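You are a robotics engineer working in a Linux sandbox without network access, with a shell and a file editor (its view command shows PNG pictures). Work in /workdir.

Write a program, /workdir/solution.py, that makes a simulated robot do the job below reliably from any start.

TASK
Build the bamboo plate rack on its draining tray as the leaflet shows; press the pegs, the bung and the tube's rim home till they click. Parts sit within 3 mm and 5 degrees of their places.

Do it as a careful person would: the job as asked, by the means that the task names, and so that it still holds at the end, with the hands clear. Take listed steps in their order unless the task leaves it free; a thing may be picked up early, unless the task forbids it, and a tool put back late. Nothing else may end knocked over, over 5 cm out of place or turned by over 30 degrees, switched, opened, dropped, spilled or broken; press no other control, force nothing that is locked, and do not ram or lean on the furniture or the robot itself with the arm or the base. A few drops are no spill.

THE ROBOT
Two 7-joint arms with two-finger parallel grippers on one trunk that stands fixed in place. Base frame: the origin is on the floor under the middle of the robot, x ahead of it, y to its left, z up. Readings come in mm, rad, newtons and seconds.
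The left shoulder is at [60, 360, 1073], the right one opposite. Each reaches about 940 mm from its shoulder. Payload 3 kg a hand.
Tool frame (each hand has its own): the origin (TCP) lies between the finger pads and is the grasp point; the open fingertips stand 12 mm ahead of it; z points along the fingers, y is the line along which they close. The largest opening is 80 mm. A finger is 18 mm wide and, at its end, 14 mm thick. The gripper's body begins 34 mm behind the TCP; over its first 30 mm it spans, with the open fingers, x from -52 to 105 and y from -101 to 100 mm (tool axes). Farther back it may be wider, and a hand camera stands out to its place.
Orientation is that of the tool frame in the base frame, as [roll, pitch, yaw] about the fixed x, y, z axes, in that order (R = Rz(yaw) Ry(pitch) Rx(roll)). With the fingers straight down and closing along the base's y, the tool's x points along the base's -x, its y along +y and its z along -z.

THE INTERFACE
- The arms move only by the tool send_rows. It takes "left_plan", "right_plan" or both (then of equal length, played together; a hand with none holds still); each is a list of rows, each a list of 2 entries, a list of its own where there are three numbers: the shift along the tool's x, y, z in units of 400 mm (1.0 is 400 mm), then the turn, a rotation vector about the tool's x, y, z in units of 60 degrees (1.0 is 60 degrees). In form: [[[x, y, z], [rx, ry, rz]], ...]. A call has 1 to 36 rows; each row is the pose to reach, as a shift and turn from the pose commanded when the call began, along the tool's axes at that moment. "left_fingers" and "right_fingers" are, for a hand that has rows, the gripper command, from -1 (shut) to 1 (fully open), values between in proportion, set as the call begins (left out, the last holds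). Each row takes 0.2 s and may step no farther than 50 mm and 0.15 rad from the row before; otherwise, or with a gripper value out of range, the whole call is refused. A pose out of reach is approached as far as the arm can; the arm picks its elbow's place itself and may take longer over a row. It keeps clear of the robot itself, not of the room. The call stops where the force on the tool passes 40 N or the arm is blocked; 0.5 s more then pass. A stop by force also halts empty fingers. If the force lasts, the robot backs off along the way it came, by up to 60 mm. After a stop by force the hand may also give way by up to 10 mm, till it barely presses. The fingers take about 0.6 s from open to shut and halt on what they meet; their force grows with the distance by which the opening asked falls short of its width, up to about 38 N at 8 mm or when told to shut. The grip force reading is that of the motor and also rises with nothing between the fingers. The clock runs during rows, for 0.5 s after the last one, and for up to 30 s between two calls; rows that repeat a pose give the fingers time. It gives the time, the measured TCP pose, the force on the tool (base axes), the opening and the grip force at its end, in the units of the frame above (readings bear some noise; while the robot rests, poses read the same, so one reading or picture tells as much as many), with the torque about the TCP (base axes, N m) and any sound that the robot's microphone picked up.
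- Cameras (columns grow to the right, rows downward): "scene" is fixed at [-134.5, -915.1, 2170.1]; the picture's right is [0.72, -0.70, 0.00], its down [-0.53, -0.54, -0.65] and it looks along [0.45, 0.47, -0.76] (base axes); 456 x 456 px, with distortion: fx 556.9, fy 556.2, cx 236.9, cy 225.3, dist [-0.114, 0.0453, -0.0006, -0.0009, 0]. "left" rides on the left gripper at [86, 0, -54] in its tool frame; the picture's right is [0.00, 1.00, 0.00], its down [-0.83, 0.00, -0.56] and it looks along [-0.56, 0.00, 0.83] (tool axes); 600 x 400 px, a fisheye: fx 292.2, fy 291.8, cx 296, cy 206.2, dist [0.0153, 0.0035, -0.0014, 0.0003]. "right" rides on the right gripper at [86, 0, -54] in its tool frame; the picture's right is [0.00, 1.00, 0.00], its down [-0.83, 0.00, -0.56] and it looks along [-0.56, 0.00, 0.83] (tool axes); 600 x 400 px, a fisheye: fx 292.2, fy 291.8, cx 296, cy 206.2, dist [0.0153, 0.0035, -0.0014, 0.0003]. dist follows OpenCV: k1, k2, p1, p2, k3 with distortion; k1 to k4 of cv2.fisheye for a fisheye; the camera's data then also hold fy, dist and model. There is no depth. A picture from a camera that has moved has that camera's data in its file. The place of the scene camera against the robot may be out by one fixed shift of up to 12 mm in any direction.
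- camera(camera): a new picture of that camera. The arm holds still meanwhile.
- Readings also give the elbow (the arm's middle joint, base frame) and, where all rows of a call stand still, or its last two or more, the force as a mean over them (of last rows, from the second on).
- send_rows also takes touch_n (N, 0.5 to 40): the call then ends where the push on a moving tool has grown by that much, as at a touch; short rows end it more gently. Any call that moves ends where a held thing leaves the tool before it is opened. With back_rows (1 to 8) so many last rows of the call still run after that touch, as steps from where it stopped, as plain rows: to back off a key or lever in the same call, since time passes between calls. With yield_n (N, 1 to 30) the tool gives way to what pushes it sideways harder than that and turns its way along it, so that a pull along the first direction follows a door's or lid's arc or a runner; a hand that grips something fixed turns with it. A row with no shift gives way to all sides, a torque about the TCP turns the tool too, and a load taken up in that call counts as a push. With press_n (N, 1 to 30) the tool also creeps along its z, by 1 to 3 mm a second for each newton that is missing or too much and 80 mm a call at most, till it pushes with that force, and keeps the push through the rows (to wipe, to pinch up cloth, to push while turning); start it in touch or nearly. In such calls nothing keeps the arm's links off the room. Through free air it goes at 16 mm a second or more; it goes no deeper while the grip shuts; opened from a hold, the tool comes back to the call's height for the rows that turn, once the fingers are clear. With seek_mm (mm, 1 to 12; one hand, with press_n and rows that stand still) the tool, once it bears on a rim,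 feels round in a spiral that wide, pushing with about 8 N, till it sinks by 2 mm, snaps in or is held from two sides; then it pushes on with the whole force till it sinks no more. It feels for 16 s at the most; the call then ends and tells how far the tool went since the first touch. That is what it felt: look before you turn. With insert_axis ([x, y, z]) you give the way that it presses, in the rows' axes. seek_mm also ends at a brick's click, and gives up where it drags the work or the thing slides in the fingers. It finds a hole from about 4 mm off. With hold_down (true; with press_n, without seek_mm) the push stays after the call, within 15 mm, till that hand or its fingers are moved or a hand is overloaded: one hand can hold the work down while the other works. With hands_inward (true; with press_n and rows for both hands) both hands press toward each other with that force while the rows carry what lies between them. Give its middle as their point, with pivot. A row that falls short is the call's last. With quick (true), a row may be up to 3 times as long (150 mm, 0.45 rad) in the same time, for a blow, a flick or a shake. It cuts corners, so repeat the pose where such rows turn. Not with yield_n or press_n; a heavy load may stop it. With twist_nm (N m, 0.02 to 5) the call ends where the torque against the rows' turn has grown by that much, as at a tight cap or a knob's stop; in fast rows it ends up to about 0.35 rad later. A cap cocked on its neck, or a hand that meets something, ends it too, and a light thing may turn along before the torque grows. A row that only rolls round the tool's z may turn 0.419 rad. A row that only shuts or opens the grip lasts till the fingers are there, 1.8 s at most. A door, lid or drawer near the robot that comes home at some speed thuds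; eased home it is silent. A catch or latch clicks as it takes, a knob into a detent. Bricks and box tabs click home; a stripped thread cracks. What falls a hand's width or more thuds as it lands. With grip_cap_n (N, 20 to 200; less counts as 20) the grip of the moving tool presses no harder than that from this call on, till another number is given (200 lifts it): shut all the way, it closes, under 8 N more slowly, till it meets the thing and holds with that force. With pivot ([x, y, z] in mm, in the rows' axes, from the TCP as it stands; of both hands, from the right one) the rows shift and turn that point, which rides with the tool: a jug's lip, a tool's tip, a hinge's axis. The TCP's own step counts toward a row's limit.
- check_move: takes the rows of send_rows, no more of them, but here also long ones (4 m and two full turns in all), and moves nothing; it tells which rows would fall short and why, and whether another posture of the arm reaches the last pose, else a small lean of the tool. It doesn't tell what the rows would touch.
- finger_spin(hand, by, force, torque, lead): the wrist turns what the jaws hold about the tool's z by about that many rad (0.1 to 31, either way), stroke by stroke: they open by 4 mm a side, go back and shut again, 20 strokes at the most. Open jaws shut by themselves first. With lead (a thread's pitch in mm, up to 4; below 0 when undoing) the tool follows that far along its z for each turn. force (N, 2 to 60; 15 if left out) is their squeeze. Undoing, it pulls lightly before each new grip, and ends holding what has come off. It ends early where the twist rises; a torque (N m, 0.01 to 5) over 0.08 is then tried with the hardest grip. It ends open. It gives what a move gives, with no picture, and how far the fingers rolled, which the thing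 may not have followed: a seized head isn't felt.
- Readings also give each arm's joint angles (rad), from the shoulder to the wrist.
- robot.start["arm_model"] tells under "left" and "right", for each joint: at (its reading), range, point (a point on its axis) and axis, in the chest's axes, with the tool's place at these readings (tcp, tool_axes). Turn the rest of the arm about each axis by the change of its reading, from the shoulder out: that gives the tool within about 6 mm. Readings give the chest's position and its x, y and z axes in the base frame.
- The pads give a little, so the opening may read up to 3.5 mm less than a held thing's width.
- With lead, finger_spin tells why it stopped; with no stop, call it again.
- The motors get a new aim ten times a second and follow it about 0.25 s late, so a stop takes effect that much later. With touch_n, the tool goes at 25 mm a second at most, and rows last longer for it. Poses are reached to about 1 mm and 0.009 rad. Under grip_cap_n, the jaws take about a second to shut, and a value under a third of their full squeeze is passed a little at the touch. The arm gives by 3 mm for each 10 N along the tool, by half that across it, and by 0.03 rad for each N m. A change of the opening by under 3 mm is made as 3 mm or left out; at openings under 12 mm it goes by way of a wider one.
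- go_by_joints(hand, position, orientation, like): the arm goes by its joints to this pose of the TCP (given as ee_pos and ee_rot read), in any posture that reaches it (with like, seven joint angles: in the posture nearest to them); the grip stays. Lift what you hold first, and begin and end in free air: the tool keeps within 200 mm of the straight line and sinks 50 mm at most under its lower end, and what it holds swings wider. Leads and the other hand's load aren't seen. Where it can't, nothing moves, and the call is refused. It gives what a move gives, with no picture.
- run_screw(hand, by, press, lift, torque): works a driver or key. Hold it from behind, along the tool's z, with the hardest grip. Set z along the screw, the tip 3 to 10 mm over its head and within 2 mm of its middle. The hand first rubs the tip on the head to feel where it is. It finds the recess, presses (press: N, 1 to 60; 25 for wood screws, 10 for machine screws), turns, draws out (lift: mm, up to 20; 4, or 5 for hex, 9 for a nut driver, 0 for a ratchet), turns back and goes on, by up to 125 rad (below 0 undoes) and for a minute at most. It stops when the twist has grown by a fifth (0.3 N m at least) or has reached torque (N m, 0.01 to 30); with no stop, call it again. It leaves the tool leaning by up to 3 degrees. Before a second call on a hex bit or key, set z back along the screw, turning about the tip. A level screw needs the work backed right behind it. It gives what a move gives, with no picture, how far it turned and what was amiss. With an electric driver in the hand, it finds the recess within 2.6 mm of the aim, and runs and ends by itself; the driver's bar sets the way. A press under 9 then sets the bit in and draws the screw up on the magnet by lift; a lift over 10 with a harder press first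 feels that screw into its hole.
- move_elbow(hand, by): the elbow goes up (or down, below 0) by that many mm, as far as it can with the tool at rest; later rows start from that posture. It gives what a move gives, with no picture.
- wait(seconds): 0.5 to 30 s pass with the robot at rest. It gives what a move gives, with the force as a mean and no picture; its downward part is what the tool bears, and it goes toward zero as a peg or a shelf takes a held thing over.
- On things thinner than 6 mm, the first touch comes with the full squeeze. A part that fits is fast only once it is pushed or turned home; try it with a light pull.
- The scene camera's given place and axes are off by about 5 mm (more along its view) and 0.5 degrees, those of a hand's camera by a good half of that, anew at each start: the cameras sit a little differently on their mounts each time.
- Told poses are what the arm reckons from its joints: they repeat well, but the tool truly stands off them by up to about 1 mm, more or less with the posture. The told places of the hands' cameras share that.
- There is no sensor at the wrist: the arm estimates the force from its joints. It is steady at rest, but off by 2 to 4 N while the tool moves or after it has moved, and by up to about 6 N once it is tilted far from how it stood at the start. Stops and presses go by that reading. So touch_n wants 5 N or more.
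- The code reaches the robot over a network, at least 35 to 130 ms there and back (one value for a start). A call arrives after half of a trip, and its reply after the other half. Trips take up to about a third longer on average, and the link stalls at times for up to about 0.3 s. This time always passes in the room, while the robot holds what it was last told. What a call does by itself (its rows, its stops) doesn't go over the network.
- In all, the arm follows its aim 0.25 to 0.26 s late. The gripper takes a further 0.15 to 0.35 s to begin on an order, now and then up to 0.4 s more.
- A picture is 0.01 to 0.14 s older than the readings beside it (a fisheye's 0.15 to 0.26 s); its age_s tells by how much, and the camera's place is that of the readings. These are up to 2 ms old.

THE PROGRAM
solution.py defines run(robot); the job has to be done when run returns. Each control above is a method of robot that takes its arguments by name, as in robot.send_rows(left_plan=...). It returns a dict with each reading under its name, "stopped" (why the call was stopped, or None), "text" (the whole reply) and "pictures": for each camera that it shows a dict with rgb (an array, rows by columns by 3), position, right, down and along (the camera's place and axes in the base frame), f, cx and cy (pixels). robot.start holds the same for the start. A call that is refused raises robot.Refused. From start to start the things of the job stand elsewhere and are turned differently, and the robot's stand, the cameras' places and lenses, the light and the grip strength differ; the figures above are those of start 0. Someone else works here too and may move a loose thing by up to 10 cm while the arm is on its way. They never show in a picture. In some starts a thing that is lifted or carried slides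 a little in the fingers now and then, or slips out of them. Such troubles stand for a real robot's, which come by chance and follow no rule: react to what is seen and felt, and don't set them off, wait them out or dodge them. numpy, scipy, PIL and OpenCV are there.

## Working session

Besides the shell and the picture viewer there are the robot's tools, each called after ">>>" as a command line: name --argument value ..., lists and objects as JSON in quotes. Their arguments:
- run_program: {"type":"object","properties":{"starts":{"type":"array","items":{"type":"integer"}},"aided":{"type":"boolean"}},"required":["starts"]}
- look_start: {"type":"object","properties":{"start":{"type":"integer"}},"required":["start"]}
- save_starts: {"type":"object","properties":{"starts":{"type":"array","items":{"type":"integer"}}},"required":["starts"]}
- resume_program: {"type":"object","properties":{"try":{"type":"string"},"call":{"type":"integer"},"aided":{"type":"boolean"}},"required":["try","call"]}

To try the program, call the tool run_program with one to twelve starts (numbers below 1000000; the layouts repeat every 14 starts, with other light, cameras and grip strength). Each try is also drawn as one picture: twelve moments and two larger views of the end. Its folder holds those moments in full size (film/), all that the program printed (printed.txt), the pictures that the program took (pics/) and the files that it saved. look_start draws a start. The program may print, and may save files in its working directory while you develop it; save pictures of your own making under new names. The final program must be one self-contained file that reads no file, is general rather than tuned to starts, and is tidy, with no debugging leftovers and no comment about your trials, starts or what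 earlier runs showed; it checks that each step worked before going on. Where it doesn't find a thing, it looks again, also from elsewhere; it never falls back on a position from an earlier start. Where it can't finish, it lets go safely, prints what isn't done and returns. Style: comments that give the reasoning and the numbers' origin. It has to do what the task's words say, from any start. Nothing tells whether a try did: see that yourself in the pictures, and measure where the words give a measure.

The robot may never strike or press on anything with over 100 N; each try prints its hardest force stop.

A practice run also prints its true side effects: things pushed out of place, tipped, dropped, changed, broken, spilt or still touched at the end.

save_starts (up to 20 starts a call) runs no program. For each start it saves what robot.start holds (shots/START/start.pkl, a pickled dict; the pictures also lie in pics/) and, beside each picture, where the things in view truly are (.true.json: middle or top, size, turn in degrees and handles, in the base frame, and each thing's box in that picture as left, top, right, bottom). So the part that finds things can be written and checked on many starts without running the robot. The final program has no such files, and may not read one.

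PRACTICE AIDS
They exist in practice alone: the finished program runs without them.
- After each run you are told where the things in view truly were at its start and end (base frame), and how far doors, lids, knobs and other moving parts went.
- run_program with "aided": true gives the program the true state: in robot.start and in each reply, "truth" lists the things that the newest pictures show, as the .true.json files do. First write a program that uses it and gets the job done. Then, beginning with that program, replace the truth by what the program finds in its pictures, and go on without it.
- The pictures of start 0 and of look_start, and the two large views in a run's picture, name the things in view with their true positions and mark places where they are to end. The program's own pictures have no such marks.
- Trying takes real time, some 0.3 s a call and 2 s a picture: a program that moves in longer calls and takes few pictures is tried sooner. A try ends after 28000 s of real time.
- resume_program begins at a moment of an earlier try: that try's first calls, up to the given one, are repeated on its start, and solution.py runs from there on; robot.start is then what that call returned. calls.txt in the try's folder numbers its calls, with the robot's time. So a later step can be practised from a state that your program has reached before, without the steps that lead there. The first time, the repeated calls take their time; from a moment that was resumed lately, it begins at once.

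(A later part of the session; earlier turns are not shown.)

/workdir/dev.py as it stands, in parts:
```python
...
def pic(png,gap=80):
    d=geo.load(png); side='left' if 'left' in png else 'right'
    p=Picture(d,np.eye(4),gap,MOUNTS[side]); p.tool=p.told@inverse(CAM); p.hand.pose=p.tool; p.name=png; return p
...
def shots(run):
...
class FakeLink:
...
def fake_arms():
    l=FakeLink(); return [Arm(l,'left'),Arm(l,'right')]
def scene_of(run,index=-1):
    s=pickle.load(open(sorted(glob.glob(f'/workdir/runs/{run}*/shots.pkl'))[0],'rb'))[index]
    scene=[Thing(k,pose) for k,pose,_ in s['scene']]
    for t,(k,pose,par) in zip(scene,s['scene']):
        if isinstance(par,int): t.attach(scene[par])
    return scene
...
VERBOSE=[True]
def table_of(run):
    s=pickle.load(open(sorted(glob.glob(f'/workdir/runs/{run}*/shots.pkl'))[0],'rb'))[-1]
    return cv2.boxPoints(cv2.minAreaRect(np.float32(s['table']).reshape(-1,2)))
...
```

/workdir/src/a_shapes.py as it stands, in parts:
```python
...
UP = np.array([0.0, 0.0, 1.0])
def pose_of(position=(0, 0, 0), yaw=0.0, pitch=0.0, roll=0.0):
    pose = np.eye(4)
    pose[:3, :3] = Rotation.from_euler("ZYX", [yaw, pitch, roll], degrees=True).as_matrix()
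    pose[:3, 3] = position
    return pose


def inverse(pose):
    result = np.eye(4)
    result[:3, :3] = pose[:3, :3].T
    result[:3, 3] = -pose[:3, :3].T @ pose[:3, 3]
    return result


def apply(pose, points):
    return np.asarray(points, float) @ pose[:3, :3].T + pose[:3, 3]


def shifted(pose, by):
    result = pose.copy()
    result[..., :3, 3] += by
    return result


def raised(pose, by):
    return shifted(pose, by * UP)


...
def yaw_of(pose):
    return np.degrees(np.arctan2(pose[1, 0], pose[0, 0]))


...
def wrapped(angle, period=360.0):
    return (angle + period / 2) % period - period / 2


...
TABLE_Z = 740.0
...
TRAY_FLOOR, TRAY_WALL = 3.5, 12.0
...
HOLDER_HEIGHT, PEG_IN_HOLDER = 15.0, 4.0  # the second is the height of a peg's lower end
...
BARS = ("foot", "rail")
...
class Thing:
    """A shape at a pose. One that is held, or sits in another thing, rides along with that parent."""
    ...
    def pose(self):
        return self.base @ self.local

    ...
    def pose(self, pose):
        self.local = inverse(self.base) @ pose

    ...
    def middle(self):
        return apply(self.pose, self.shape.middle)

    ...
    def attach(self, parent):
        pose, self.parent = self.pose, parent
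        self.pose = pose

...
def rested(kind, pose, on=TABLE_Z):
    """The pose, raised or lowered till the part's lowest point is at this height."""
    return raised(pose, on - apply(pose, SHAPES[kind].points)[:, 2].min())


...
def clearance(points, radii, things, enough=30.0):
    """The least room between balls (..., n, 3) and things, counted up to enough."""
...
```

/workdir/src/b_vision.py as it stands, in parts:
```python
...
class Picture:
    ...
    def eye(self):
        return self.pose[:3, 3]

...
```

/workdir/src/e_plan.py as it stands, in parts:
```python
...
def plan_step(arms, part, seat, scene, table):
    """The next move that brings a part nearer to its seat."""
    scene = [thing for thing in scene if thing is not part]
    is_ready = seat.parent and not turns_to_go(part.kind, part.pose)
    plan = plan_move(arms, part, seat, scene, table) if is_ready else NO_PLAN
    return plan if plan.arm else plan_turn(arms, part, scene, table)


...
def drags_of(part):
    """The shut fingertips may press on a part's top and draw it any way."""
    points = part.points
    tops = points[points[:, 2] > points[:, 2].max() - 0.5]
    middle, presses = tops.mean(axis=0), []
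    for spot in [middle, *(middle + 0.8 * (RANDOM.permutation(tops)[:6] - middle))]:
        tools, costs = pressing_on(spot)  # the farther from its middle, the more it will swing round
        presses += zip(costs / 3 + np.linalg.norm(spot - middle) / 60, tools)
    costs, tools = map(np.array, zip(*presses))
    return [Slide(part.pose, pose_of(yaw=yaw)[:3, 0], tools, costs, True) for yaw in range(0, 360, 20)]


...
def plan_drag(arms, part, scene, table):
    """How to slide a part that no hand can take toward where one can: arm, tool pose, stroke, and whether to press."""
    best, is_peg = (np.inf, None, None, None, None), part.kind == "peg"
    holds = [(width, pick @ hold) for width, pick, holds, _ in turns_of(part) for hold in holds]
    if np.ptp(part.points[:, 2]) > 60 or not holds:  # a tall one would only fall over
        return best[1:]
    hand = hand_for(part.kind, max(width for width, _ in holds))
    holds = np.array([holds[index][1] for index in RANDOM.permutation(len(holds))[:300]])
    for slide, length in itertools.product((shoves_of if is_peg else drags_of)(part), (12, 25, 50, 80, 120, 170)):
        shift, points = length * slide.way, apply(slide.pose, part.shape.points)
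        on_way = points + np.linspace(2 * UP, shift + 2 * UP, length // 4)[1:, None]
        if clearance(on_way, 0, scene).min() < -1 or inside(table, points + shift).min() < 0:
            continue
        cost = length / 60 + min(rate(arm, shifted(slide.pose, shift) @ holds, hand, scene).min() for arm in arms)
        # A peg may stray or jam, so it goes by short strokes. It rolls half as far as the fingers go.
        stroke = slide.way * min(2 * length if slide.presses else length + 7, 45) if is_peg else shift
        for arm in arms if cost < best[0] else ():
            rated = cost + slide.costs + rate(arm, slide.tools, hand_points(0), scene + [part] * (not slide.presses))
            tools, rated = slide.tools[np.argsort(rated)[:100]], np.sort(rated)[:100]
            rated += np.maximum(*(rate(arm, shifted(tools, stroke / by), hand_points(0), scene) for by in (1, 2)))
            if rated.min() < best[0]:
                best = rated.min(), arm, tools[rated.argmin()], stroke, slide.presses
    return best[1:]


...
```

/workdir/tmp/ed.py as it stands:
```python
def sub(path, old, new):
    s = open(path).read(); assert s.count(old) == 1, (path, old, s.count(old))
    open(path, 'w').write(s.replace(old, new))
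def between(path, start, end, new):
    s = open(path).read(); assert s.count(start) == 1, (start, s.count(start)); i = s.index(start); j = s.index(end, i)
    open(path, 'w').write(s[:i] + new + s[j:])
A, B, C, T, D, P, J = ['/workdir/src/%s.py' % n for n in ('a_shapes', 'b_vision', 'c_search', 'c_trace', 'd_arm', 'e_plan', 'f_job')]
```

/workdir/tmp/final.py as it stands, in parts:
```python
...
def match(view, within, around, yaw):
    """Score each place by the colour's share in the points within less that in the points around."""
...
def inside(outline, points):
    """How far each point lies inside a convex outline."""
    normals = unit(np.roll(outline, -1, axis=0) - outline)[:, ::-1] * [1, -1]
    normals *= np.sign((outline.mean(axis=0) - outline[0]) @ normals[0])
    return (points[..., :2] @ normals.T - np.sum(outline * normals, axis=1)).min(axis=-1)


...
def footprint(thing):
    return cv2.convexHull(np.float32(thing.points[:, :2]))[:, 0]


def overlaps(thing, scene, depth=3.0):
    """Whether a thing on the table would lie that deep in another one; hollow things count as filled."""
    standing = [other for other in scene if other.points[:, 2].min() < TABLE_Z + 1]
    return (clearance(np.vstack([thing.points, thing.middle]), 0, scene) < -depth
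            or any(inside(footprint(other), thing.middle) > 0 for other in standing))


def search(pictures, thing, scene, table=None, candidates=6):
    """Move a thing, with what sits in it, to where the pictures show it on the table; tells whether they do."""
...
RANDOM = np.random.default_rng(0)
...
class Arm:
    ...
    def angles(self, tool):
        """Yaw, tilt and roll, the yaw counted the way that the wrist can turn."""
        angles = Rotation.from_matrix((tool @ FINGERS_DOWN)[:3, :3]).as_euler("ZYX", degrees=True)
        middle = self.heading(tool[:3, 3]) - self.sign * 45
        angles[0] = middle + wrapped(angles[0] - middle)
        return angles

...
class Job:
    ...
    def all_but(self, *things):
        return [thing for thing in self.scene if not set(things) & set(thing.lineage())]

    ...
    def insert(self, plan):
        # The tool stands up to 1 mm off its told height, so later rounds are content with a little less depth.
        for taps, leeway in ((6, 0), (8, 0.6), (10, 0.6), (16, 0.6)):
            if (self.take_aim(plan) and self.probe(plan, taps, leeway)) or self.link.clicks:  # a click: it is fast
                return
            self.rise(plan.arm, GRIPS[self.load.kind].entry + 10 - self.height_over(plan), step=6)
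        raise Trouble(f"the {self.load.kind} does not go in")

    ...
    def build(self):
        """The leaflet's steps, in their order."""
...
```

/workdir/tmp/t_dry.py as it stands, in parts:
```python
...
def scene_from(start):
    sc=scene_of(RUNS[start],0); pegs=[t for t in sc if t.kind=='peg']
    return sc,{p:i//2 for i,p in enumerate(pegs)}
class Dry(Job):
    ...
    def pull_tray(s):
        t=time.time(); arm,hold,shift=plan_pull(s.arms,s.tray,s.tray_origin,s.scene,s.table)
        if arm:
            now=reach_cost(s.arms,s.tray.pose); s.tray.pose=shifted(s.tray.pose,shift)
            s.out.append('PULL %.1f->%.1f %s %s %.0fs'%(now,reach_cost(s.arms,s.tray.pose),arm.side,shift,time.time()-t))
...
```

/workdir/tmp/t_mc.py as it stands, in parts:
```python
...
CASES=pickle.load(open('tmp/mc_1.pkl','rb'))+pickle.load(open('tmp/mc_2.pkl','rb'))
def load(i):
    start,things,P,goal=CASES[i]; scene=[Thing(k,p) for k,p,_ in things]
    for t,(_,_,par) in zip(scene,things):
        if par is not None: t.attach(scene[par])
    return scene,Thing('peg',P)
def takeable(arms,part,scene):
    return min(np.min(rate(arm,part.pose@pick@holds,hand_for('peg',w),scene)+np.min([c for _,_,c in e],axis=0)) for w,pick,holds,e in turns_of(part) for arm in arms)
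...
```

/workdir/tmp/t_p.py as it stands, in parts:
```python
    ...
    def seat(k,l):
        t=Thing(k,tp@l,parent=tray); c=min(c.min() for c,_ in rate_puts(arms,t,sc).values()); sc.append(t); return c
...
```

```bash
cd /workdir && cat tmp/t_mc.py; cat tmp/droppeg.py; cat tmp/resume.py; cat tmp/x_d.py
```

```text
"""which dropped pegs can be taken"""
from dev import *
import pickle,time
VERBOSE[0]=False
table=table_of('027_start0')
CASES=pickle.load(open('tmp/mc_1.pkl','rb'))+pickle.load(open('tmp/mc_2.pkl','rb'))
def load(i):
    start,things,P,goal=CASES[i]; scene=[Thing(k,p) for k,p,_ in things]
    for t,(_,_,par) in zip(scene,things):
        if par is not None: t.attach(scene[par])
    return scene,Thing('peg',P)
def takeable(arms,part,scene):
    return min(np.min(rate(arm,part.pose@pick@holds,hand_for('peg',w),scene)+np.min([c for _,_,c in e],axis=0)) for w,pick,holds,e in turns_of(part) for arm in arms)
def judge(i):
    scene,part=load(i); arms=fake_arms(); t=time.time(); local=inverse(scene[0].pose)@part.pose
    c=takeable(arms,part,scene); how='take %.1f'%c
    if not np.isfinite(c):
        arm,tool,stroke,presses=plan_drag(arms,part,scene,table); how=('roll' if presses else 'push')+' %d'%np.linalg.norm(stroke) if arm else 'NONE'
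    return '%d L%d %s at %s axis %s %.0fs'%(i,CASES[i][0],how,np.round(apply(local,part.shape.middle)),np.round(local[:3,2],1),time.time()-t)
if __name__=='__main__':
    for i in eval(sys.argv[1]): print(judge(i),flush=True)

# development: let pegs fall on their way, to try the recovery
import time as _time
_seed = int(_time.time() * 1000) % 100000; _rng = np.random.default_rng(_seed); note("seed", _seed)
_take, _go, _armed, _dropped = Job.take, Job.go, [False], set()
def _take2(self, part, plan):
    _take(self, part, plan); _armed[0] = part.kind == "peg" and part not in _dropped and _rng.random() < 0.45; _dropped.add(part)
def _go2(self, arm, way, **options):
    if self.load and _armed[0]:
        _armed[0] = False; k = int(_rng.integers(3, max(4, 0.7 * len(way))))
        self.feel(arm, way[:k]); note("DROP", self.load.kind, k, len(way), self.load.middle)
        arm.follow(way[k:k + 2], min(arm.gap + 10, 80), settle=1); arm.follow([arm.aim], 0, settle=4)
        self.feel(arm, [arm.aim])
    return _go(self, arm, way, **options)
_fill = Job.fill
def _fill2(self, rail):
    try: _fill(self, rail)
    except Trouble as e: note("TROUBLE", "GAVE UP", e); print("gave up:", e); self.empty_hand()
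Job.take, Job.go, Job.fill = _take2, _go2, _fill2
Job.set_up_tube = lambda self: None


def restore(robot, folder, number):
    """development only: the job's state as it was at a logged picture"""
    start = pickle.load(open("/workdir/shots/0/start.pkl", "rb"))
    robot.start.setdefault("arm_model", start["arm_model"])
    job = Job(robot)
    shots = [s for s in pickle.load(open(f"/workdir/runs/{folder}/shots.pkl", "rb")) if s["number"] <= number]
    arms = {arm.side: arm for arm in job.arms}
    last = shots[-1]
    job.scene = [Thing(k, pose) for k, pose, _ in last["scene"]]
    for t, (k, pose, par) in zip(job.scene, last["scene"]):
        if par is not None: t.attach(arms[par] if isinstance(par, str) else job.scene[par])
    job.tray = job.scene[0]; job.tray_origin = job.tray.middle
    if "mounts" in last:
        for arm in job.arms: arm.mount.local = last["mounts"][arm.side]
        job.columns = {job.scene[i]: c for i, c in last["columns"].items()}; job.table = last["table"]; job.working = arms.get(last["working"])
    else:
        arm = min(job.arms, key=lambda a: np.linalg.norm(a.tool - last["tool"])); arm.mount.local = last["mount"]; job.working = arm
        job.table = np.float32([[520, -600], [1000, -600], [1000, 600], [520, 600]])[:, None]
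    _count[0] = number
    return job

def _run(robot):
    job=restore(robot,"053_start120",363)
    part=min([t for t in job.scene if t.kind=='peg'],key=lambda t:np.linalg.norm(t.middle-(779,363,746)))
    arm=job.arms[0]
    def axis_yaw():
        axis=part.pose[:3,2]; return wrapped(np.degrees(np.arctan2(axis[1],axis[0])),180)
    for gap,turn,tilt,ang,length in ((8,0,0,180,50),(8,0,0,90,50),(5,0,0,0,50),(5,0,0,90,40),(8,0,27,180,50),(8,0,27,0,50),(8,0,27,90,40),(0,90,0,180,50),(0,90,27,0,50),(0,0,27,180,50),(0,90,-27,90,40),(0,90,-27,270,40)):
        yaw=axis_yaw(); before=part.middle; tool=tool_pose(before+(0,0,6.5),yaw+turn,tilt)@pose_of((9*np.sign(tilt),0,-12)); shift=apply(pose_of(yaw=yaw+ang),(length,0,0))
        try:
            job.travel(arm, raised(tool, 25), gap)
            job.feel(arm, arm.line(arm.aim, raised(tool, -10), step=1.2), touch_n=6)
            pressed = raised(arm.aim, -2.5); z=(arm.tool-tool)[2,3]
            job.feel(arm, arm.through([arm.aim, pressed, shifted(pressed, shift)], 4), touch_n=30)
            f=arm.reading("ft_force"); g=arm.gap; job.rise(arm,45)
        except Trouble as e: print(e); job.park(arm); continue
        job.find_again(part)
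        print(gap,turn,tilt,"shift",np.round(shift[:2]),"moved",np.round((part.middle-before)[:2]),"turned %.0f z %.1f gap %.1f"%(wrapped(axis_yaw()-yaw,180),z,g),np.round(f))
```

```bash
cd /workdir && cat > tmp/t_x.py <<'EOF'
from dev import *
exec(open('tmp/t_mc.py').read().split("if __name__")[0])
print(len(CASES))
arms=fake_arms()
S={p.number:p for p in shots('057_start127')}
for n in (198,215,230,479):
    sc=S[n].scene; peg=[t for t in sc if t.kind=='peg' and t.parent is None][0]; tray=sc[0]; others=[t for t in sc if t is not peg]
    local=inverse(tray.pose)@peg.pose
    print(n,'tenon',apply(local,(0,0,0)),'head',apply(local,(0,0,79.5)),'gap to tray',clearance(raised(peg.pose,0)[:3,3][None]+np.linspace(12,76,20)[:,None]*peg.pose[:3,2]+2*UP,6.5,[tray]))
    print('   all',takeable(arms,peg,others),'no pegs',takeable(arms,peg,[t for t in others if t.kind!='peg']),'no holder pegs',takeable(arms,peg,[t for t in others if not(t.kind=='peg' and t.parent.kind=='holder')]),
      'tray only',takeable(arms,peg,[tray]),'no bung',takeable(arms,peg,[t for t in others if t.kind not in('peg','bung')]))
EOF
./py tmp/t_x.py
```

```text
200
198 tenon [138.13 -25.38   9.9 ] head [74.61 22.42  9.91] gap to tray 0.25277319806048126
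   all inf no pegs inf no holder pegs inf tray only 15.87906861389189 no bung 16.449954471474715
215 tenon [138.56 -28.08   9.9 ] head [72.29 15.83  9.91] gap to tray 1.9045924613221814
   all inf no pegs inf no holder pegs inf tray only inf no bung inf
230 tenon [147.32 -16.28   9.9 ] head [73.65 13.59  9.91] gap to tray -0.41413226710258044
   all inf no pegs inf no holder pegs inf tray only inf no bung inf
479 tenon [147.06 -16.29   9.86] head [73.39 13.61  9.89] gap to tray -0.328897987914857
   all inf no pegs inf no holder pegs inf tray only inf no bung inf
```

```bash
cd /workdir && cat > tmp/t_x.py <<'EOF'
from dev import *
import re
n=0;tot=0
for f in sorted(glob.glob('runs/0[2-5]*/log.txt')):
    run=f.split('/')[1]
    if run<'027' or run[:3] in('053','054','055','056'): continue
    L=open(f).read().split('\n')
    if any(l.startswith('DROP') or l.startswith('seed') for l in L): continue
    tot+=1
    try: S=pickle.load(open(os.path.dirname(f)+'/shots.pkl','rb'))
    except Exception: continue
    out=open(os.path.dirname(f)+'/printed.txt').read()
    for i,l in enumerate(L):
        if l.startswith('SLIPPED peg'):
            plan=[k for k in L[:i] if k.startswith('plan peg')][-1]
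            if not plan.rstrip().endswith('True'): continue
            since=[k.split()[0] for k in L[max(j for j in range(i) if L[j].startswith('gripped')):i] if not k.startswith(' ')]
            fo=[k for k in L[i:] if k.startswith('found peg')]
            if not fo: print(run,'no found'); continue
            num=int(re.search(r'pic(\d+)',fo[0]).group(1)); s=[s for s in S if s['number']==num and s['what']=='found'][0]
            mid=np.array(re.findall(r'\[([^\]]*)\]',fo[0])[0].split(),float); T=s['scene'][0][1]
            P=min((p for k,p,_ in s['scene'] if k=='peg'),key=lambda p:np.linalg.norm(apply(p,(0,0,39.25))-mid)); loc=inverse(T)@P
            m=apply(loc,(0,0,39.25)); n+=1
            print(run,since[-1],'(peg True)' in fo[0],'IN TRAY' if abs(m[0])<170 and abs(m[1])<100 else '',m.round(),loc[:3,2].round(1),'OK' if 'is built' in out else 'FAILED')
print(n,tot)
EOF
./py tmp/t_x.py
```

```text
039_start49 gripped True  [  83. -138.    6.] [-1.   0.1 -0. ] OK
048_start82 gripped True  [  52. -300.   54.] [-0. -0.  1.] OK
050_start103 gripped True  [177. 120.   6.] [-1.  -0.1  0. ] FAILED
051_start111 gripped True  [ 20. 136.   6.] [-1.   0.2  0. ] FAILED
051_start115 gripped False  [ 139. -128.   39.] [ 0. -0.  1.] FAILED
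052_start120 gripped True IN TRAY [154.   4.  14.] [-0.2 -1.  -0.1] FAILED
052_start126 gripped True  [273.  75.  44.] [ 0.1 -0.4  0.9] OK
057_start127 gripped True IN TRAY [107.  -2.  10.] [-0.8  0.6  0. ] FAILED
057_start138 gripped True  [ 145. -222.    6.] [ 0.6  0.8 -0. ] OK
9 135
```

```bash
cd /workdir && for r in 040 041 042 043 044 045 046 047 048 049 050 051 052 057; do n=$(ls -d runs/${r}_* 2>/dev/null | wc -l); echo "$r n=$n: $(grep -H 'Not finished' runs/${r}_*/printed.txt | sed -E 's#runs/[0-9]+_start##; s#/printed.txt:Not finished##' | cut -c1-70 | tr '\n' ' ')"; done; cat runs/04[5-9]*/log.txt runs/05[0127]*/log.txt | grep -E "^SLIPPED" | awk '{print $2}' | sort | uniq -c; cat runs/04[5-9]*/log.txt runs/05[0127]*/log.txt | grep -E "^TROUBLE" | sort | uniq -c | sort -rn | head -40
```

```text
040 n=10: 
041 n=1: 
042 n=1: 
043 n=1: 
044 n=1: 
045 n=8: 67: the peg is nowhere to be seen. 70: no hand can take the peg. 
046 n=2: 
047 n=10: 76: the arm fell short of its way. 
048 n=11: 
049 n=12: 99: the sieve is nowhere to be seen. 
050 n=6: 103: no hand can take the tube. 
051 n=12: 109: the peg is not where it was. 111: no hand can take the peg. 115: the fingers did not close on what they should. 
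052 n=12: 120: no hand can take the peg. 
057 n=12: 127: no hand can take the peg. 131: no hand can take the rail. 
      6 bung
     11 foot
      9 peg
      7 rail
      2 sieve
      3 tube
     31 TROUBLE no hand can take the peg
     12 TROUBLE the peg is nowhere to be seen
     11 TROUBLE the foot slipped out of the fingers
      9 TROUBLE the peg slipped out of the fingers
      9 TROUBLE the foot is not where it was
      8 TROUBLE the rail is not where it was
      8 TROUBLE the bung is not where it was
      7 TROUBLE the rail slipped out of the fingers
      7 TROUBLE the arm fell short of its way
      6 TROUBLE the fingers did not close on what they should
      6 TROUBLE the bung slipped out of the fingers
      6 TROUBLE no hand can take the tube
      6 TROUBLE no hand can take the rail
      5 TROUBLE the tray is not where it was
      5 TROUBLE the sieve is nowhere to be seen
      4 TROUBLE the peg does not go in
      4 TROUBLE the foot does not sit right
      3 TROUBLE the tube slipped out of the fingers
      3 TROUBLE the tube is not where it was
      3 TROUBLE the sieve is not where it was
      3 TROUBLE the peg is not where it was
      2 TROUBLE the sieve slipped out of the fingers
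      2 TROUBLE the rim is not where it was
      1 TROUBLE the tube does not sit right
      1 TROUBLE the sieve does not go in
      1 TROUBLE the peg does not sit right
```

```bash
cd /workdir && cat tmp/t_dry.py; ls tmp/*.py | tr '\n' ' '; cat > tmp/t_x.py <<'EOF'
from dev import *
import re
for f in sorted(glob.glob('runs/0[2-5]*/log.txt')):
    run=f.split('/')[1]
    if run<'036' or run[:3] in('053','054','055','056'): continue
    L=open(f).read().split('\n')
    if any(l.startswith('DROP') or l.startswith('seed') for l in L): continue
    try: S=pickle.load(open(os.path.dirname(f)+'/shots.pkl','rb'))
    except Exception: continue
    for i,l in enumerate(L):
        m=re.match(r'TROUBLE the (\w+) is not where',l)
        if m and not any(k.startswith(('SLIPPED '+m.group(1),'drag')) for k in L[:i]):
            kind=m.group(1); fo=[k for k in L[i:] if k.startswith('found '+kind)]
            if not fo: continue
            num=int(re.search(r'pic(\d+)',fo[0]).group(1)); a=[s for s in S if s['number']<num-7][-1]; b=[s for s in S if s['number']==num and s['what']=='found'][0]
            d=[(np.linalg.norm((p-q)[:2,3]),k,p,q) for (k,p,_),(_,q,_) in zip(a['scene'],b['scene']) if k==kind]
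            dd,k,p,q=max(d,key=lambda e:e[0]); print(run[4:],k,p[:2,3].round(),(q-p)[:2,3].round(),round(dd),'turn',round(wrapped(yaw_of(q)-yaw_of(p),180)),end=' | ')
EOF
./py tmp/t_x.py
```

```text
"""plan every layout without the robot"""
from dev import *
import dev, time
VERBOSE[0]=False
RUNS={0:'027_start0',1:'014_start1',2:'026_start2',3:'022_start3',4:'023_start4',5:'027_start5',6:'027_start6',7:'027_start7',8:'035_start36',9:'026_start9',10:'027_start10',11:'027_start11',12:'035_start40',13:'029_start13'}
table=table_of('027_start0')
def scene_from(start):
    sc=scene_of(RUNS[start],0); pegs=[t for t in sc if t.kind=='peg']
    return sc,{p:i//2 for i,p in enumerate(pegs)}
class Dry(Job):
    def take(s,part,plan):
        a=plan.arm; s.load=part
        s.out.append('%s%s%s %.1f t%d%s%s'%(part.kind[:2],a.side[0].upper(),'' if plan.goal.parent else '>rest',plan.cost,a.angles(part.pose@plan.pick@plan.hold)[1],
            ' o%d'%plan.hold[0,3] if part.kind in BARS else '', ' r%d/%d'%(lean_of(plan.pick),lean_of(plan.put)) if lean_of(plan.pick)+lean_of(plan.put)>1 else ''))
    def set_down(s,plan):
        s.load.attach(plan.goal.parent); s.load.pose=plan.goal.pose; s.load=None
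    def put_in(s,plan):
        part=s.load; s.set_down(plan); s.clicked.add(part)
        if part.kind in PRESSED+('sieve',):
            arm,tool=plan_push(s.arms,part,(0,),46*(part.kind=='rim'),s.all_but(part))
            if part.kind!='peg' or not arm: s.out[-1]+=' push:'+('%s%d'%(arm.side[0],arm.angles(tool)[1]) if arm else 'NONE')
        for sign in (-1,1) if part.kind in BARS else ():
            arm,tool=plan_push(s.arms,part,sign*np.array({"foot": (62, 15), "rail": (90, 54, 18)}[part.kind]),0,s.all_but(part))
            s.out[-1]+=' '+('%s%d@%d'%(arm.side[0],arm.angles(tool)[1],round(apply(inverse(part.pose),apply(tool,(9*(lean_of(tool)<179),0,12)*np.array([-1,1,1])))[0])) if arm else 'NONE')
    def pull_tray(s):
        t=time.time(); arm,hold,shift=plan_pull(s.arms,s.tray,s.tray_origin,s.scene,s.table)
        if arm:
            now=reach_cost(s.arms,s.tray.pose); s.tray.pose=shifted(s.tray.pose,shift)
            s.out.append('PULL %.1f->%.1f %s %s %.0fs'%(now,reach_cost(s.arms,s.tray.pose),arm.side,shift,time.time()-t))
    def sort_out(s,*a): raise SystemError
if __name__=='__main__':
  for start in map(int,sys.argv[1:]):
    try: made=scene_from(start)
    except Exception as e: print(start,'no scene',repr(e)); continue
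    job=Dry(FakeLink().robot); job.scene,job.columns=made; job.tray=job.scene[0]; job.tray_origin=job.tray.middle; job.table=table; job.out=[]; t=time.time()
    try: job.build()
    except (Trouble,SystemError) as e: job.out.append('FAILED %r'%e)
    print(start,'%.0fs'%(time.time()-t),' | '.join(job.out),flush=True)
tmp/corpus.py tmp/dd.py tmp/drop.py tmp/droppeg.py tmp/e1.py tmp/e2.py tmp/e3.py tmp/e4.py tmp/e5.py tmp/e6.py tmp/ed.py tmp/exp1.py tmp/exp2.py tmp/exp3.py tmp/exp4.py tmp/final.py tmp/log.py tmp/resume.py tmp/soft.py tmp/survey.py tmp/t1.py tmp/t2.py tmp/t3.py tmp/t4.py tmp/t5.py tmp/t6.py tmp/t7.py tmp/t8.py tmp/t9.py tmp/t_120.py tmp/t_a.py tmp/t_ag.py tmp/t_b.py tmp/t_c.py tmp/t_d.py tmp/t_dots.py tmp/t_drag.py tmp/t_dry.py tmp/t_e.py tmp/t_f.py tmp/t_fall.py tmp/t_fing.py tmp/t_flip.py tmp/t_fp.py tmp/t_g.py tmp/t_gone.py tmp/t_hand.py tmp/t_held.py tmp/t_hs.py tmp/t_hs2.py tmp/t_hs3.py tmp/t_hs4.py tmp/t_lean.py tmp/t_loc.py tmp/t_locs.py tmp/t_mc.py tmp/t_mc2.py tmp/t_mc_make.py tmp/t_mcv.py tmp/t_moved.py tmp/t_moves.py tmp/t_p.py tmp/t_pegslips.py tmp/t_plan2.py tmp/t_routes.py tmp/t_s.py tmp/t_slides.py tmp/t_slips.py tmp/t_slips2.py tmp/t_survey.py tmp/t_taps.py tmp/t_v.py tmp/t_vote.py tmp/t_x.py tmp/x_a.py tmp/x_b.py tmp/x_c.py tmp/x_d.py start38 rail [709. 495.] [-75.  25.] 79 turn 0 | start53 tray [725. -96.] [ 3. -4.] 5 turn 0 | start68 tube [ 958. -328.] [56. -2.] 56 turn 87 | start43 foot [597.  28.] [-45.  76.] 89 turn -2 | start48 foot [693. 317.] [68. 57.] 89 turn -5 | start52 tray [755.   1.] [ 4. -1.] 5 turn 0 | start52 tray [760.   1.] [ 0. -0.] 0 turn 0 | start52 rail [821. 342.] [-22.  78.] 81 turn -1 | start59 bung [ 613. -207.] [34. 39.] 52 turn 16 | start54 rim [866. 326.] [0. 0.] 0 turn 0 | start62 foot [587.  61.] [ 1. -0.] 1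 turn 0 | start62 tube [ 579. -156.] [ -9. -57.] 58 turn 37 | start66 foot [773. 240.] [-59.  42.] 72 turn 6 | start67 tray [767. -77.] [-52.  50.] 73 turn 0 | start70 foot [653. 159.] [-32. -79.] 85 turn -3 | start71 tube [ 702. -524.] [ 18. -68.] 71 turn 68 | start72 tube [ 629. -369.] [  9. -93.] 94 turn -60 | start74 tray [723. -64.] [-0.  2.] 2 turn 0 | start79 rail [762. 289.] [ 35. -60.] 70 turn -3 | start82 foot [635. 330.] [-47.  44.] 65 turn 0 | start85 bung [ 560. -506.] [ 39. -78.] 87 turn -60 | start87 sieve [ 638. -486.] [  7. -81.] 82 turn 60 | start90 rail [706. 440.] [-12. -55.] 57 turn 5 | start92 sieve [ 702. -350.] [  9. -56.] 57 turn -30 | start95 bung [ 571. -404.] [-31. -90.] 96 turn -53 | start96 bung [ 558. -297.] [ -9. -68.] 68 turn -61 | start97 foot [875. 280.] [-54. -23.] 58 turn -1 | start98 bung [ 594. -163.] [47. 84.] 96 turn -21 | start99 tray [753. -98.] [2. 0.] 2 turn 0 | start103 foot [827. 366.] [60. 68.] 91 turn 3 | start105 tray [ 790. -103.] [ 58. -17.] 61 turn -12 | start84 rim [ 602. -472.] [-57.  -4.] 57 turn -1 | start99 bung [ 558. -504.] [-9. 81.] 81 turn -78 | start109 rail [840. 336.] [-27.  50.] 57 turn 2 | start112 foot [771. 211.] [-38. -58.] 69 turn 0 | start113 rail [794. 184.] [ 9. 73.] 74 turn 1 | start116 rail [759. 246.] [-73.  13.] 74 turn 2 | start117 bung [ 542. -154.] [ 82. -12.] 83 turn -77 | start109 tray [765. -76.] [-46.  39.] 60 turn 0 | start122 bung [ 560. -164.] [  5. -80.] 80 turn -60 | start122 bung [ 565. -244.] [-4. 21.] 21 turn 58 | start123 foot [649. 157.] [-69.  -2.] 69 turn -2 | start127 foot [598.  27.] [  0. -79.] 79 turn -1 | start130 rim [ 580. -397.] [ 39. -51.] 65 turn 2 | start131 rail [898. 142.] [ 43. -47.] 63 turn 3 | start132 rail [706. 441.] [52. 52.] 74 turn -1 | start134 rail [702.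 468.] [ 34. -80.] 87 turn -3 | 
```

```bash
cd /workdir && cat tmp/t_moves.py | head -40; echo ------; cat tmp/t_fall.py | head -50; echo -----; cat tmp/t_mc_make.py
```

```text
from dev import *
import re
for d in sorted(glob.glob('/workdir/runs/0[23]*')):
    if not os.path.exists(d+'/shots.pkl'): continue
    if 'DROP' in open(d+'/log.txt').read(): continue
    try: S=pickle.load(open(d+'/shots.pkl','rb'))
    except Exception: continue
    if not S or S[0]['what']!='surveyed': continue
    L=open(d+'/log.txt').read().splitlines(); out=[]
    for i,l in enumerate(L):
        m=re.match(r'TROUBLE the (\w+) is not where',l)
        if m:
            nxt=[x for x in L[i:] if x.startswith('found '+m.group(1))][:1]
            if not nxt: continue
            n=int(nxt[0].split('pic')[-1]); k=[j for j,s in enumerate(S) if s['number']==n and s['what']=='found'][-1]
            prev=[s for s in S[:k] if s['what'] not in('found','round') and s['number']<n][-1]
            for (a,p,_),(b,q,_) in zip(prev['scene'],S[k]['scene']):
                if a==m.group(1) and np.linalg.norm((p-q)[:2,3])>1.5: out.append('%s %s->%s'%(a,p[:2,3].round(),(q-p)[:2,3].round()))
    print(d.split('/')[-1],len([l for l in L if l.startswith('plan')]),out)
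------
"""share of fallen poses from which the planner gets a part to its seat"""
sys_path=__import__('sys').path; sys_path.insert(0,'/workdir/tmp')
from t_dry import *
rng=np.random.default_rng(int(sys.argv[1])); N=int(sys.argv[2]); KINDS=sys.argv[3].split(','); bad=[]; tally=Counter()
def fallen(job,part,seat):
    others=job.all_but(part)
    for _ in range(200):
        at=part.middle+rng.random()*(seat.middle-part.middle)+rng.normal(size=3)*(45 if part.kind in('tube','peg','bung') else 20)
        k=part.kind; r=rng.random()
        turn=(pose_of(roll=rng.choice([0,90,180],p=[.65,.3,.05])) if k in BARS else pose_of(pitch=90) if k=='peg' else
              pose_of(pitch=rng.choice([0,90],p=[.3,.7])) if k=='tube' else pose_of(pitch=rng.choice([0,90,180],p=[.3,.4,.3])) if k=='bung' else
              pose_of(pitch=rng.choice([0,180],p=[.8,.2])) if k=='rim' else np.eye(4))
        pose=pose_of(at,rng.uniform(0,360))@turn@pose_of(-part.shape.middle)
        for floor in (0,TRAY_FLOOR,HOLDER_HEIGHT):
            t=Thing(k,rested(k,pose,TABLE_Z+floor+0.01))
            pts=np.vstack([t.points,t.middle+0.5*(t.points-t.middle)])
            if clearance(pts,0,others)>-0.1 and inside(job.table,t.middle)>10 and (not floor or any(inside(footprint(o),t.middle)>3 for o in others if o.kind==('tray' if floor<5 else 'holder'))): return t.pose
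class Fall(Dry):
    def install(s,seat,parts):
        part=parts[0]
        if part.kind in KINDS and (part.kind!='peg' or rng.random()<0.2):
            if reach_cost(s.arms,seat)>1.5: s.pull_tray(seat)
            before,par=part.pose,part.parent; part.attach(None)
            for _ in range(N):
                part.pose=before; pose=fallen(s,part,seat)
                if pose is None: continue
                part.pose=pose; t=time.time(); steps=[]
                for _ in range(6):
                    plan=plan_step(s.arms,part,seat,s.scene,s.table)
                    if not plan.arm or plan.goal.parent: break
                    part.pose=plan.goal.pose; steps.append(round(float(plan.cost),1))
                ok=bool(plan.arm and plan.goal.parent); tally[part.kind,ok]+=1
                if not ok:
                    print('NO',start,part.kind,apply(pose,part.shape.middle),pose[2,:3],'axis',pose[:3,:3]@AXES[part.kind],steps,'%.0fs'%(time.time()-t),flush=True)
                    part.pose=pose; bad.append((start,[(t.kind,t.pose,s.scene.index(t.parent) if t.parent else None) for t in s.scene],s.scene.index(part),seat.pose,s.scene.index(seat.parent)))
            part.pose=before; part.attach(par)
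        return super().install(seat,parts)
for start in map(int,sys.argv[4:]):
    job=Fall(FakeLink().robot); job.scene,job.columns=scene_from(start); job.tray=job.scene[0]; job.table=table; job.out=[]
    job.build(); pickle.dump(bad,open('tmp/bad%s.pkl'%sys.argv[1],'wb'))
print(sorted(tally.items()))
-----
"""scenes with a peg dropped somewhere along its way, settled on what lies under it"""
import sys; sys.path.insert(0,'/workdir/tmp')
from t_dry import *
import pickle
from scipy import optimize
rng=np.random.default_rng(int(sys.argv[1])); out=[]
SH=SHAPES['peg']; line=np.c_[np.zeros((30,2)),np.linspace(2,PEG_HEIGHT-5,30)]; radii=np.where(line[:,2]<TENON+5,4.5,6.5)
def pose(v,z): return pose_of((v[0],v[1],z),v[2],90+v[3])@pose_of(-SH.middle)
def height(v,scene):
    zs=np.arange(TABLE_Z+60,TABLE_Z+4,-0.25); P=apply(pose(v,0),line)[None]+zs[:,None,None]*UP
    ok=(clearance(P,radii,scene,1.0)>=-0.1)&((P[...,2]-radii).min(axis=1)>=TABLE_Z-0.1)
    if not ok[0]: return 1e3
    return zs[np.argmin(ok)-1] if not ok.all() else zs[-1]
def settle(v,scene):
    h=height(v,scene)
    for s in np.geomspace(1,0.2,160):
        w=v+s*rng.normal(size=4)*[2.5,2.5,5,5]; k=height(w,scene)
        if k<h or (k==h and abs(w[3])<abs(v[3]) and h>TABLE_Z+7): v,h=w,k
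    return pose(v,h),h
class R(Dry):
    def take(s,part,plan):
        Dry.take(s,part,plan); arm=plan.arm
        if part.kind!='peg': return
        tool=part.pose@plan.pick@plan.hold
        arm.link.reply[arm.side+'_ee_pos']=tool[:3,3]; arm.link.reply[arm.side+'_ee_rot']=Rotation.from_matrix(tool[:3,:3]).as_euler('xyz'); arm.link.reply[arm.side+'_finger_gap']=plan.width
        part.attach(arm); arm.aim=tool
        goal=s.tool_for(plan,approach_height(part.kind) if plan.goal.parent else 24)
        lifted=raised(tool,np.clip(HEADROOM-s.room_on(arm,[tool])[0],0,HEADROOM))
        way=np.array(s.carrying_way(arm,lifted,goal)); m=(way@part.local@pose_of(part.shape.middle))[:,:3,3]
        rest=[Thing(t.kind,t.pose) if t.kind=='leaflet' else t for t in s.all_but(part)]
        for _ in range(2):
            while True:
                at=m[rng.integers(int(len(m)*0.7))]
                P,h=settle(np.r_[at[:2]+rng.normal(size=2)*25,rng.uniform(0,360),0],[t for t in rest if np.linalg.norm(t.middle[:2]-at[:2])<t.shape.radius+120])
                if h<900: break
            out.append((s.start,[(t.kind,t.pose,rest.index(t.parent) if t.parent in rest else None) for t in rest],P,plan.goal.pose))
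    def set_up_tube(s): pass
for start in map(int,sys.argv[2:]):
    made=scene_from(start); job=R(FakeLink().robot); job.scene,job.columns=made; job.tray=job.scene[0]; job.tray_origin=job.tray.middle; job.table=table; job.out=[]; job.start=start
    job.build(); print(start,len(out),flush=True)
pickle.dump(out,open('tmp/mc_%s.pkl'%sys.argv[1],'wb'))
```

```bash
cd /workdir && cat > tmp/e6.py <<'EOF'
exec(open('tmp/ed.py').read())
sub(P,'''    for spot in [middle, *(middle + 0.8 * (RANDOM.permutation(tops)[:6] - middle))]:
''','''    corners = tops[np.unique([(tops @ pose_of(yaw=yaw)[:3, 0]).argmax() for yaw in range(0, 360, 45)])]
    for spot in [middle, *(middle + 0.8 * (corners - middle))]:
''')
sub(P,'''        if clearance(on_way, 0, scene).min() < -1 or inside(table, points + shift).min() < 0:
            continue
''','''        if inside(table, points + shift).min() < 0 or any(
                clearance(on_way, 0, [thing]).min() < clearance(points + 2 * UP, 0, [thing], 0.0) - 1 for thing in scene):
            continue
''')
EOF
python3 tmp/e6.py; cat > tmp/t_tail.py <<'EOF'
"""moved and fallen parts: does the planner get them to their seats?   seed N mode kinds layouts..."""
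import sys; sys.path.insert(0,'/workdir/tmp')
from t_dry import *
def moved(rng,job,part,seat):
    others=[t for t in job.all_but(part) if t.kind!='leaflet']; leaf=[t for t in job.scene if t.kind=='leaflet']
    for _ in range(100):
        t=Thing(part.kind,shifted(part.pose,pose_of(yaw=rng.uniform(0,360))[:3,0]*rng.uniform(50,100)))
        if not overlaps(t,others,-2) and inside(job.table,t.points).min()>0 and clearance(t.points,0,leaf)>-10: return t.pose
def fallen(rng,job,part,seat):
    others=job.all_but(part)
    for _ in range(200):
        at=part.middle+rng.random()*(seat.middle-part.middle)+rng.normal(size=3)*(45 if part.kind in('tube','peg','bung') else 20)
        k=part.kind
        turn=(pose_of(roll=rng.choice([0,90,180],p=[.65,.3,.05])) if k in BARS else pose_of(pitch=90) if k=='peg' else
              pose_of(pitch=rng.choice([0,90],p=[.3,.7])) if k=='tube' else pose_of(pitch=rng.choice([0,90,180],p=[.3,.4,.3])) if k=='bung' else
              pose_of(pitch=rng.choice([0,180],p=[.8,.2])) if k=='rim' else np.eye(4))
        pose=pose_of(at,rng.uniform(0,360))@turn@pose_of(-part.shape.middle)
        for floor in (0,TRAY_FLOOR,HOLDER_HEIGHT):
            t=Thing(k,rested(k,pose,TABLE_Z+floor+0.01))
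            pts=np.vstack([t.points,t.middle+0.5*(t.points-t.middle),t.middle])
            if clearance(pts,0,others)>-0.1 and inside(job.table,t.middle)>10 and (not floor or any(inside(footprint(o),t.middle)>3 for o in others if o.kind==('tray' if floor<5 else 'holder'))): return t.pose
def recover(arms,part,seat,scene,table):
    steps=[]
    for _ in range(8):
        plan=plan_step(arms,part,seat,scene,table)
        if plan.arm and plan.goal.parent: return True,steps
        if plan.arm: part.pose=plan.goal.pose; steps.append(round(float(plan.cost),1)); continue
        arm,tool,stroke,presses=plan_drag(arms,part,[t for t in scene if t is not part],table)
        if not arm: return False,steps+['NONE']
        if part.kind=='peg': return True,steps+['shove']
        part.pose=shifted(part.pose,stroke); steps.append('drag%d'%np.linalg.norm(stroke))
    return False,steps
def pack(scene,part,seat): return [(t.kind,t.pose,scene.index(t.parent) if t.parent else None) for t in scene],scene.index(part),seat.pose,scene.index(seat.parent)
def unpack(things,i,sp,j):
    scene=[Thing(k,p) for k,p,_ in things]
    for t,(_,_,par) in zip(scene,things):
        if par is not None: t.attach(scene[par])
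    return scene,scene[i],Thing(scene[i].kind,sp,parent=scene[j])
class Tail(Dry):
    def install(s,seat,parts):
        if seat.kind in KINDS and (seat.kind!='peg' or rng.random()<0.25):
            if seat.kind in BARS+('bung',): s.pull_tray()
            plans={p:plan_step(s.arms,p,seat,s.scene,s.table) for p in parts}; part=min(plans,key=lambda p:plans[p].cost)
            before,par=part.pose,part.parent; part.attach(None)
            for _ in range(N):
                part.pose=before; pose=MODE(rng,s,part,seat)
                if pose is None: continue
                part.pose=pose; t=time.time(); ok,steps=recover(s.arms,part,seat,s.scene,s.table); tally[part.kind,'no' if not ok else 'drag' if any(isinstance(x,str) for x in steps) else 'ok']+=1
                if not ok:
                    part.pose=pose; print('NO',len(bad),'L',start,part.kind,part.middle.round(),'tray',apply(inverse(s.tray.pose),part.middle).round(),'up',pose[2,:3].round(1),steps,'%.0fs'%(time.time()-t),flush=True)
                    bad.append(pack(s.scene,part,seat))
            part.pose=before; part.attach(par)
        return super().install(seat,parts)
if __name__=='__main__':
    rng=np.random.default_rng(int(sys.argv[1])); N=int(sys.argv[2]); MODE=globals()[sys.argv[3]]; KINDS=sys.argv[4].split(','); bad=[]; tally=Counter()
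    for start in map(int,sys.argv[5:]):
        job=Tail(FakeLink().robot); job.scene,job.columns=scene_from(start); job.tray=job.scene[0]; job.tray_origin=job.tray.middle; job.table=table; job.out=[]
        job.build(); pickle.dump(bad,open('tmp/bad%s.pkl'%sys.argv[1],'wb'))
    print(sorted(tally.items()))
EOF
cat > tmp/t_x.py <<'EOF'
from dev import *
import time
VERBOSE[0]=False
arms=fake_arms(); sc=scene_of('057_start131'); table=table_of('057_start131')
rail=[t for t in sc if t.kind=='rail' and t.parent is None][0]; others=[t for t in sc if t is not rail]
t=time.time(); arm,tool,stroke,presses=plan_drag(arms,rail,others,table); print(arm and (arm.side,tool[:3,3],arm.angles(tool),stroke),time.time()-t)
EOF
./py tmp/t_x.py
(./py tmp/t_tail.py 11 8 moved bung,foot,rail,sieve,tube,rim 0 1 2 3 4 5 6 > tmp/o11.txt 2>&1 &) ; ./py tmp/t_tail.py 12 8 moved bung,foot,rail,sieve,tube,rim 7 8 9 10 11 12 13 > tmp/o12.txt 2>&1; sleep 30; cat tmp/o11.txt tmp/o12.txt
```

```text
('left', array([905.68, 176.76, 776.98]), array([-180.,   34.,    0.]), array([-50.,   0.,   0.])) 7.8415820598602295
Still running in the background as job /tmp/bash_jobs.1000/7da2d8589a9b (pid 17398).
```

```bash
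cd /workdir && cat tmp/o11.txt tmp/o12.txt | cut -c1-400; pgrep -f t_tail
```

```text
NO 0 L 0 sieve [ 918. -502.  744.] tray [335. 259.   4.] up [-0.  0.  1.] ['NONE'] 11s
NO 1 L 0 sieve [ 941. -519.  744.] tray [345. 286.   4.] up [-0.  0.  1.] ['NONE'] 10s
NO 2 L 0 sieve [ 943. -517.  744.] tray [342. 288.   4.] up [-0.  0.  1.] ['NONE'] 13s
NO 3 L 0 sieve [ 979. -425.  744.] tray [243. 292.   5.] up [-0.  0.  1.] ['NONE'] 10s
NO 4 L 2 bung [ 710. -347.  750.] tray [280. -47.  10.] up [ 0. -0.  1.] ['NONE'] 78s
NO 5 L 2 bung [ 705. -347.  750.] tray [280. -52.  10.] up [ 0. -0.  1.] ['NONE'] 86s
NO 6 L 5 rail [983. 139. 751.] tray [-129.  268.   11.] up [-0.  0.  1.] ['NONE'] 10s
NO 7 L 5 rim [ 997. -233.  746.] tray [240. 327.   6.] up [0. 0. 1.] ['NONE'] 18s
NO 8 L 5 rim [ 970. -194.  746.] tray [204. 295.   6.] up [0. 0. 1.] ['NONE'] 16s
NO 0 L 9 tube [1001. -368.  792.] tray [-360. -205.   53.] up [ 0. -0.  1.] ['NONE'] 11s
NO 1 L 9 tube [1015. -439.  792.] tray [-432. -208.   53.] up [ 0. -0.  1.] ['NONE'] 11s
NO 2 L 9 tube [ 991. -370.  792.] tray [-360. -195.   53.] up [ 0. -0.  1.] ['NONE'] 12s
NO 3 L 9 tube [ 991. -320.  792.] tray [-311. -203.   53.] up [ 0. -0.  1.] ['NONE'] 11s
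NO 4 L 11 rim [ 978. -331.  746.] tray [-276.  204.    6.] up [ 0. -0.  1.] ['NONE'] 16s
NO 5 L 11 rim [ 991. -198.  746.] tray [-275.   70.    6.] up [ 0. -0.  1.] ['NONE'] 14s
NO 6 L 11 rim [ 984. -314.  746.] tray [-280.  186.    6.] up [ 0. -0.  1.] ['NONE'] 18s
NO 7 L 11 rim [ 978. -235.  746.] tray [-266.  108.    6.] up [ 0. -0.  1.] ['NONE'] 16s
NO 8 L 11 rim [ 997. -207.  746.] tray [-282.   78.    6.] up [ 0. -0.  1.] ['NONE'] 18s
NO 9 L 12 sieve [ 986. -452.  744.] tray [ 337. -534.    4.] up [ 0. -0.  1.] ['NONE'] 10s
NO 10 L 12 tube [1035. -320.  792.] tray [ 366. -396.   52.] up [0. 0. 1.] ['NONE'] 13s
NO 11 L 12 tube [1025. -291.  792.] tray [ 352. -369.   52.] up [0. 0. 1.] ['NONE'] 11s
[(('bung', 'ok'), 56), (('foot', 'drag'), 3), (('foot', 'ok'), 109), (('rail', 'ok'), 112), (('rim', 'drag'), 1), (('rim', 'no'), 5), (('rim', 'ok'), 50), (('sieve', 'no'), 1), (('sieve', 'ok'), 55), (('tube', 'no'), 6), (('tube', 'ok'), 50)]
17408
```

```bash
cd /workdir && sleep 200; cat tmp/o11.txt | tail -4 | cut -c1-400; grep -E "tube" runs/045_start68/log.txt | grep -E "^(plan|found|TROUBLE|SLIP|drag)" | cut -c1-200; (./py tmp/t_tail.py 13 5 fallen bung,foot,rail,sieve,tube,rim 0 1 2 3 4 5 6 7 8 9 10 11 12 13 > tmp/o13.txt 2>&1 &)
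```

```text
NO 8 L 5 rim [ 970. -194.  746.] tray [204. 295.   6.] up [0. 0. 1.] ['NONE'] 16s
NO 9 L 6 rim [1032. -312.  746.] tray [ 202. -473.    6.] up [-0.  0.  1.] ['NONE'] 15s
NO 10 L 6 rim [ 981. -211.  746.] tray [ 178. -362.    6.] up [-0.  0.  1.] ['NONE'] 16s
[(('bung', 'drag'), 1), (('bung', 'no'), 2), (('bung', 'ok'), 53), (('foot', 'drag'), 2), (('foot', 'ok'), 110), (('rail', 'drag'), 4), (('rail', 'no'), 1), (('rail', 'ok'), 99), (('rim', 'drag'), 1), (('rim', 'no'), 4), (('rim', 'ok'), 51), (('sieve', 'drag'), 3), (('sieve', 'no'), 4), (('sieve', 'ok'), 49), (('tube', 'ok'), 56)]grep: runs/045_start68/log.txt: No such file or directory
```

```bash
cd /workdir && ls -d runs/*start68; grep -E "tube" runs/*start68/log.txt | grep -E "(plan|found|TROUBLE|SLIP|drag)" | cut -c1-220; cat runs/*start68/printed.txt | tail -3
```

```text
runs/038_start68
runs/041_start68
runs/038_start68/log.txt:plan tube right 2.89 [165.06  50.    -0.  ] [165.  50.   0.] [ 0.    0.   94.61] [580.01   0.   792.5 ] [0. 0. 1.] False
runs/038_start68/log.txt:TROUBLE the tube is not where it was
runs/038_start68/log.txt:found tube ((tube True)) [1014.24 -330.06  792.5 ] [-0.  0.  1.] pic410
runs/038_start68/log.txt:drag tube None
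runs/038_start68/log.txt:TROUBLE no hand can take the tube
runs/038_start68/log.txt:found tube ((tube True)) [1014.36 -330.35  792.5 ] [-0.  0.  1.] pic419
runs/038_start68/log.txt:drag tube None
runs/038_start68/log.txt:TROUBLE no hand can take the tube
runs/038_start68/log.txt:found tube ((tube True)) [1014.24 -330.17  792.5 ] [-0.  0.  1.] pic428
runs/038_start68/log.txt:drag tube None
runs/038_start68/log.txt:TROUBLE no hand can take the tube
runs/038_start68/log.txt:found tube ((tube True)) [1014.34 -330.12  792.5 ] [-0.  0.  1.] pic437
runs/038_start68/log.txt:drag tube None
runs/038_start68/log.txt:TROUBLE no hand can take the tube
runs/038_start68/log.txt:found tube ((tube True)) [1014.3  -330.29  792.5 ] [-0.  0.  1.] pic446
runs/038_start68/log.txt:drag tube None
runs/038_start68/log.txt:TROUBLE no hand can take the tube
runs/038_start68/log.txt:found tube ((tube True)) [1014.34 -330.22  792.5 ] [-0.  0.  1.] pic455
runs/038_start68/log.txt:drag tube None
runs/038_start68/log.txt:TROUBLE no hand can take the tube
Not finished: no hand can take the tube. Still to be fitted: tube x 1, rim x 1
go_by_joints was refused (it found no way there; nothing moved)
[ 599.3  -23.5 1060.8] [ 600.3 -119.9 1019.8] 52.6
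```

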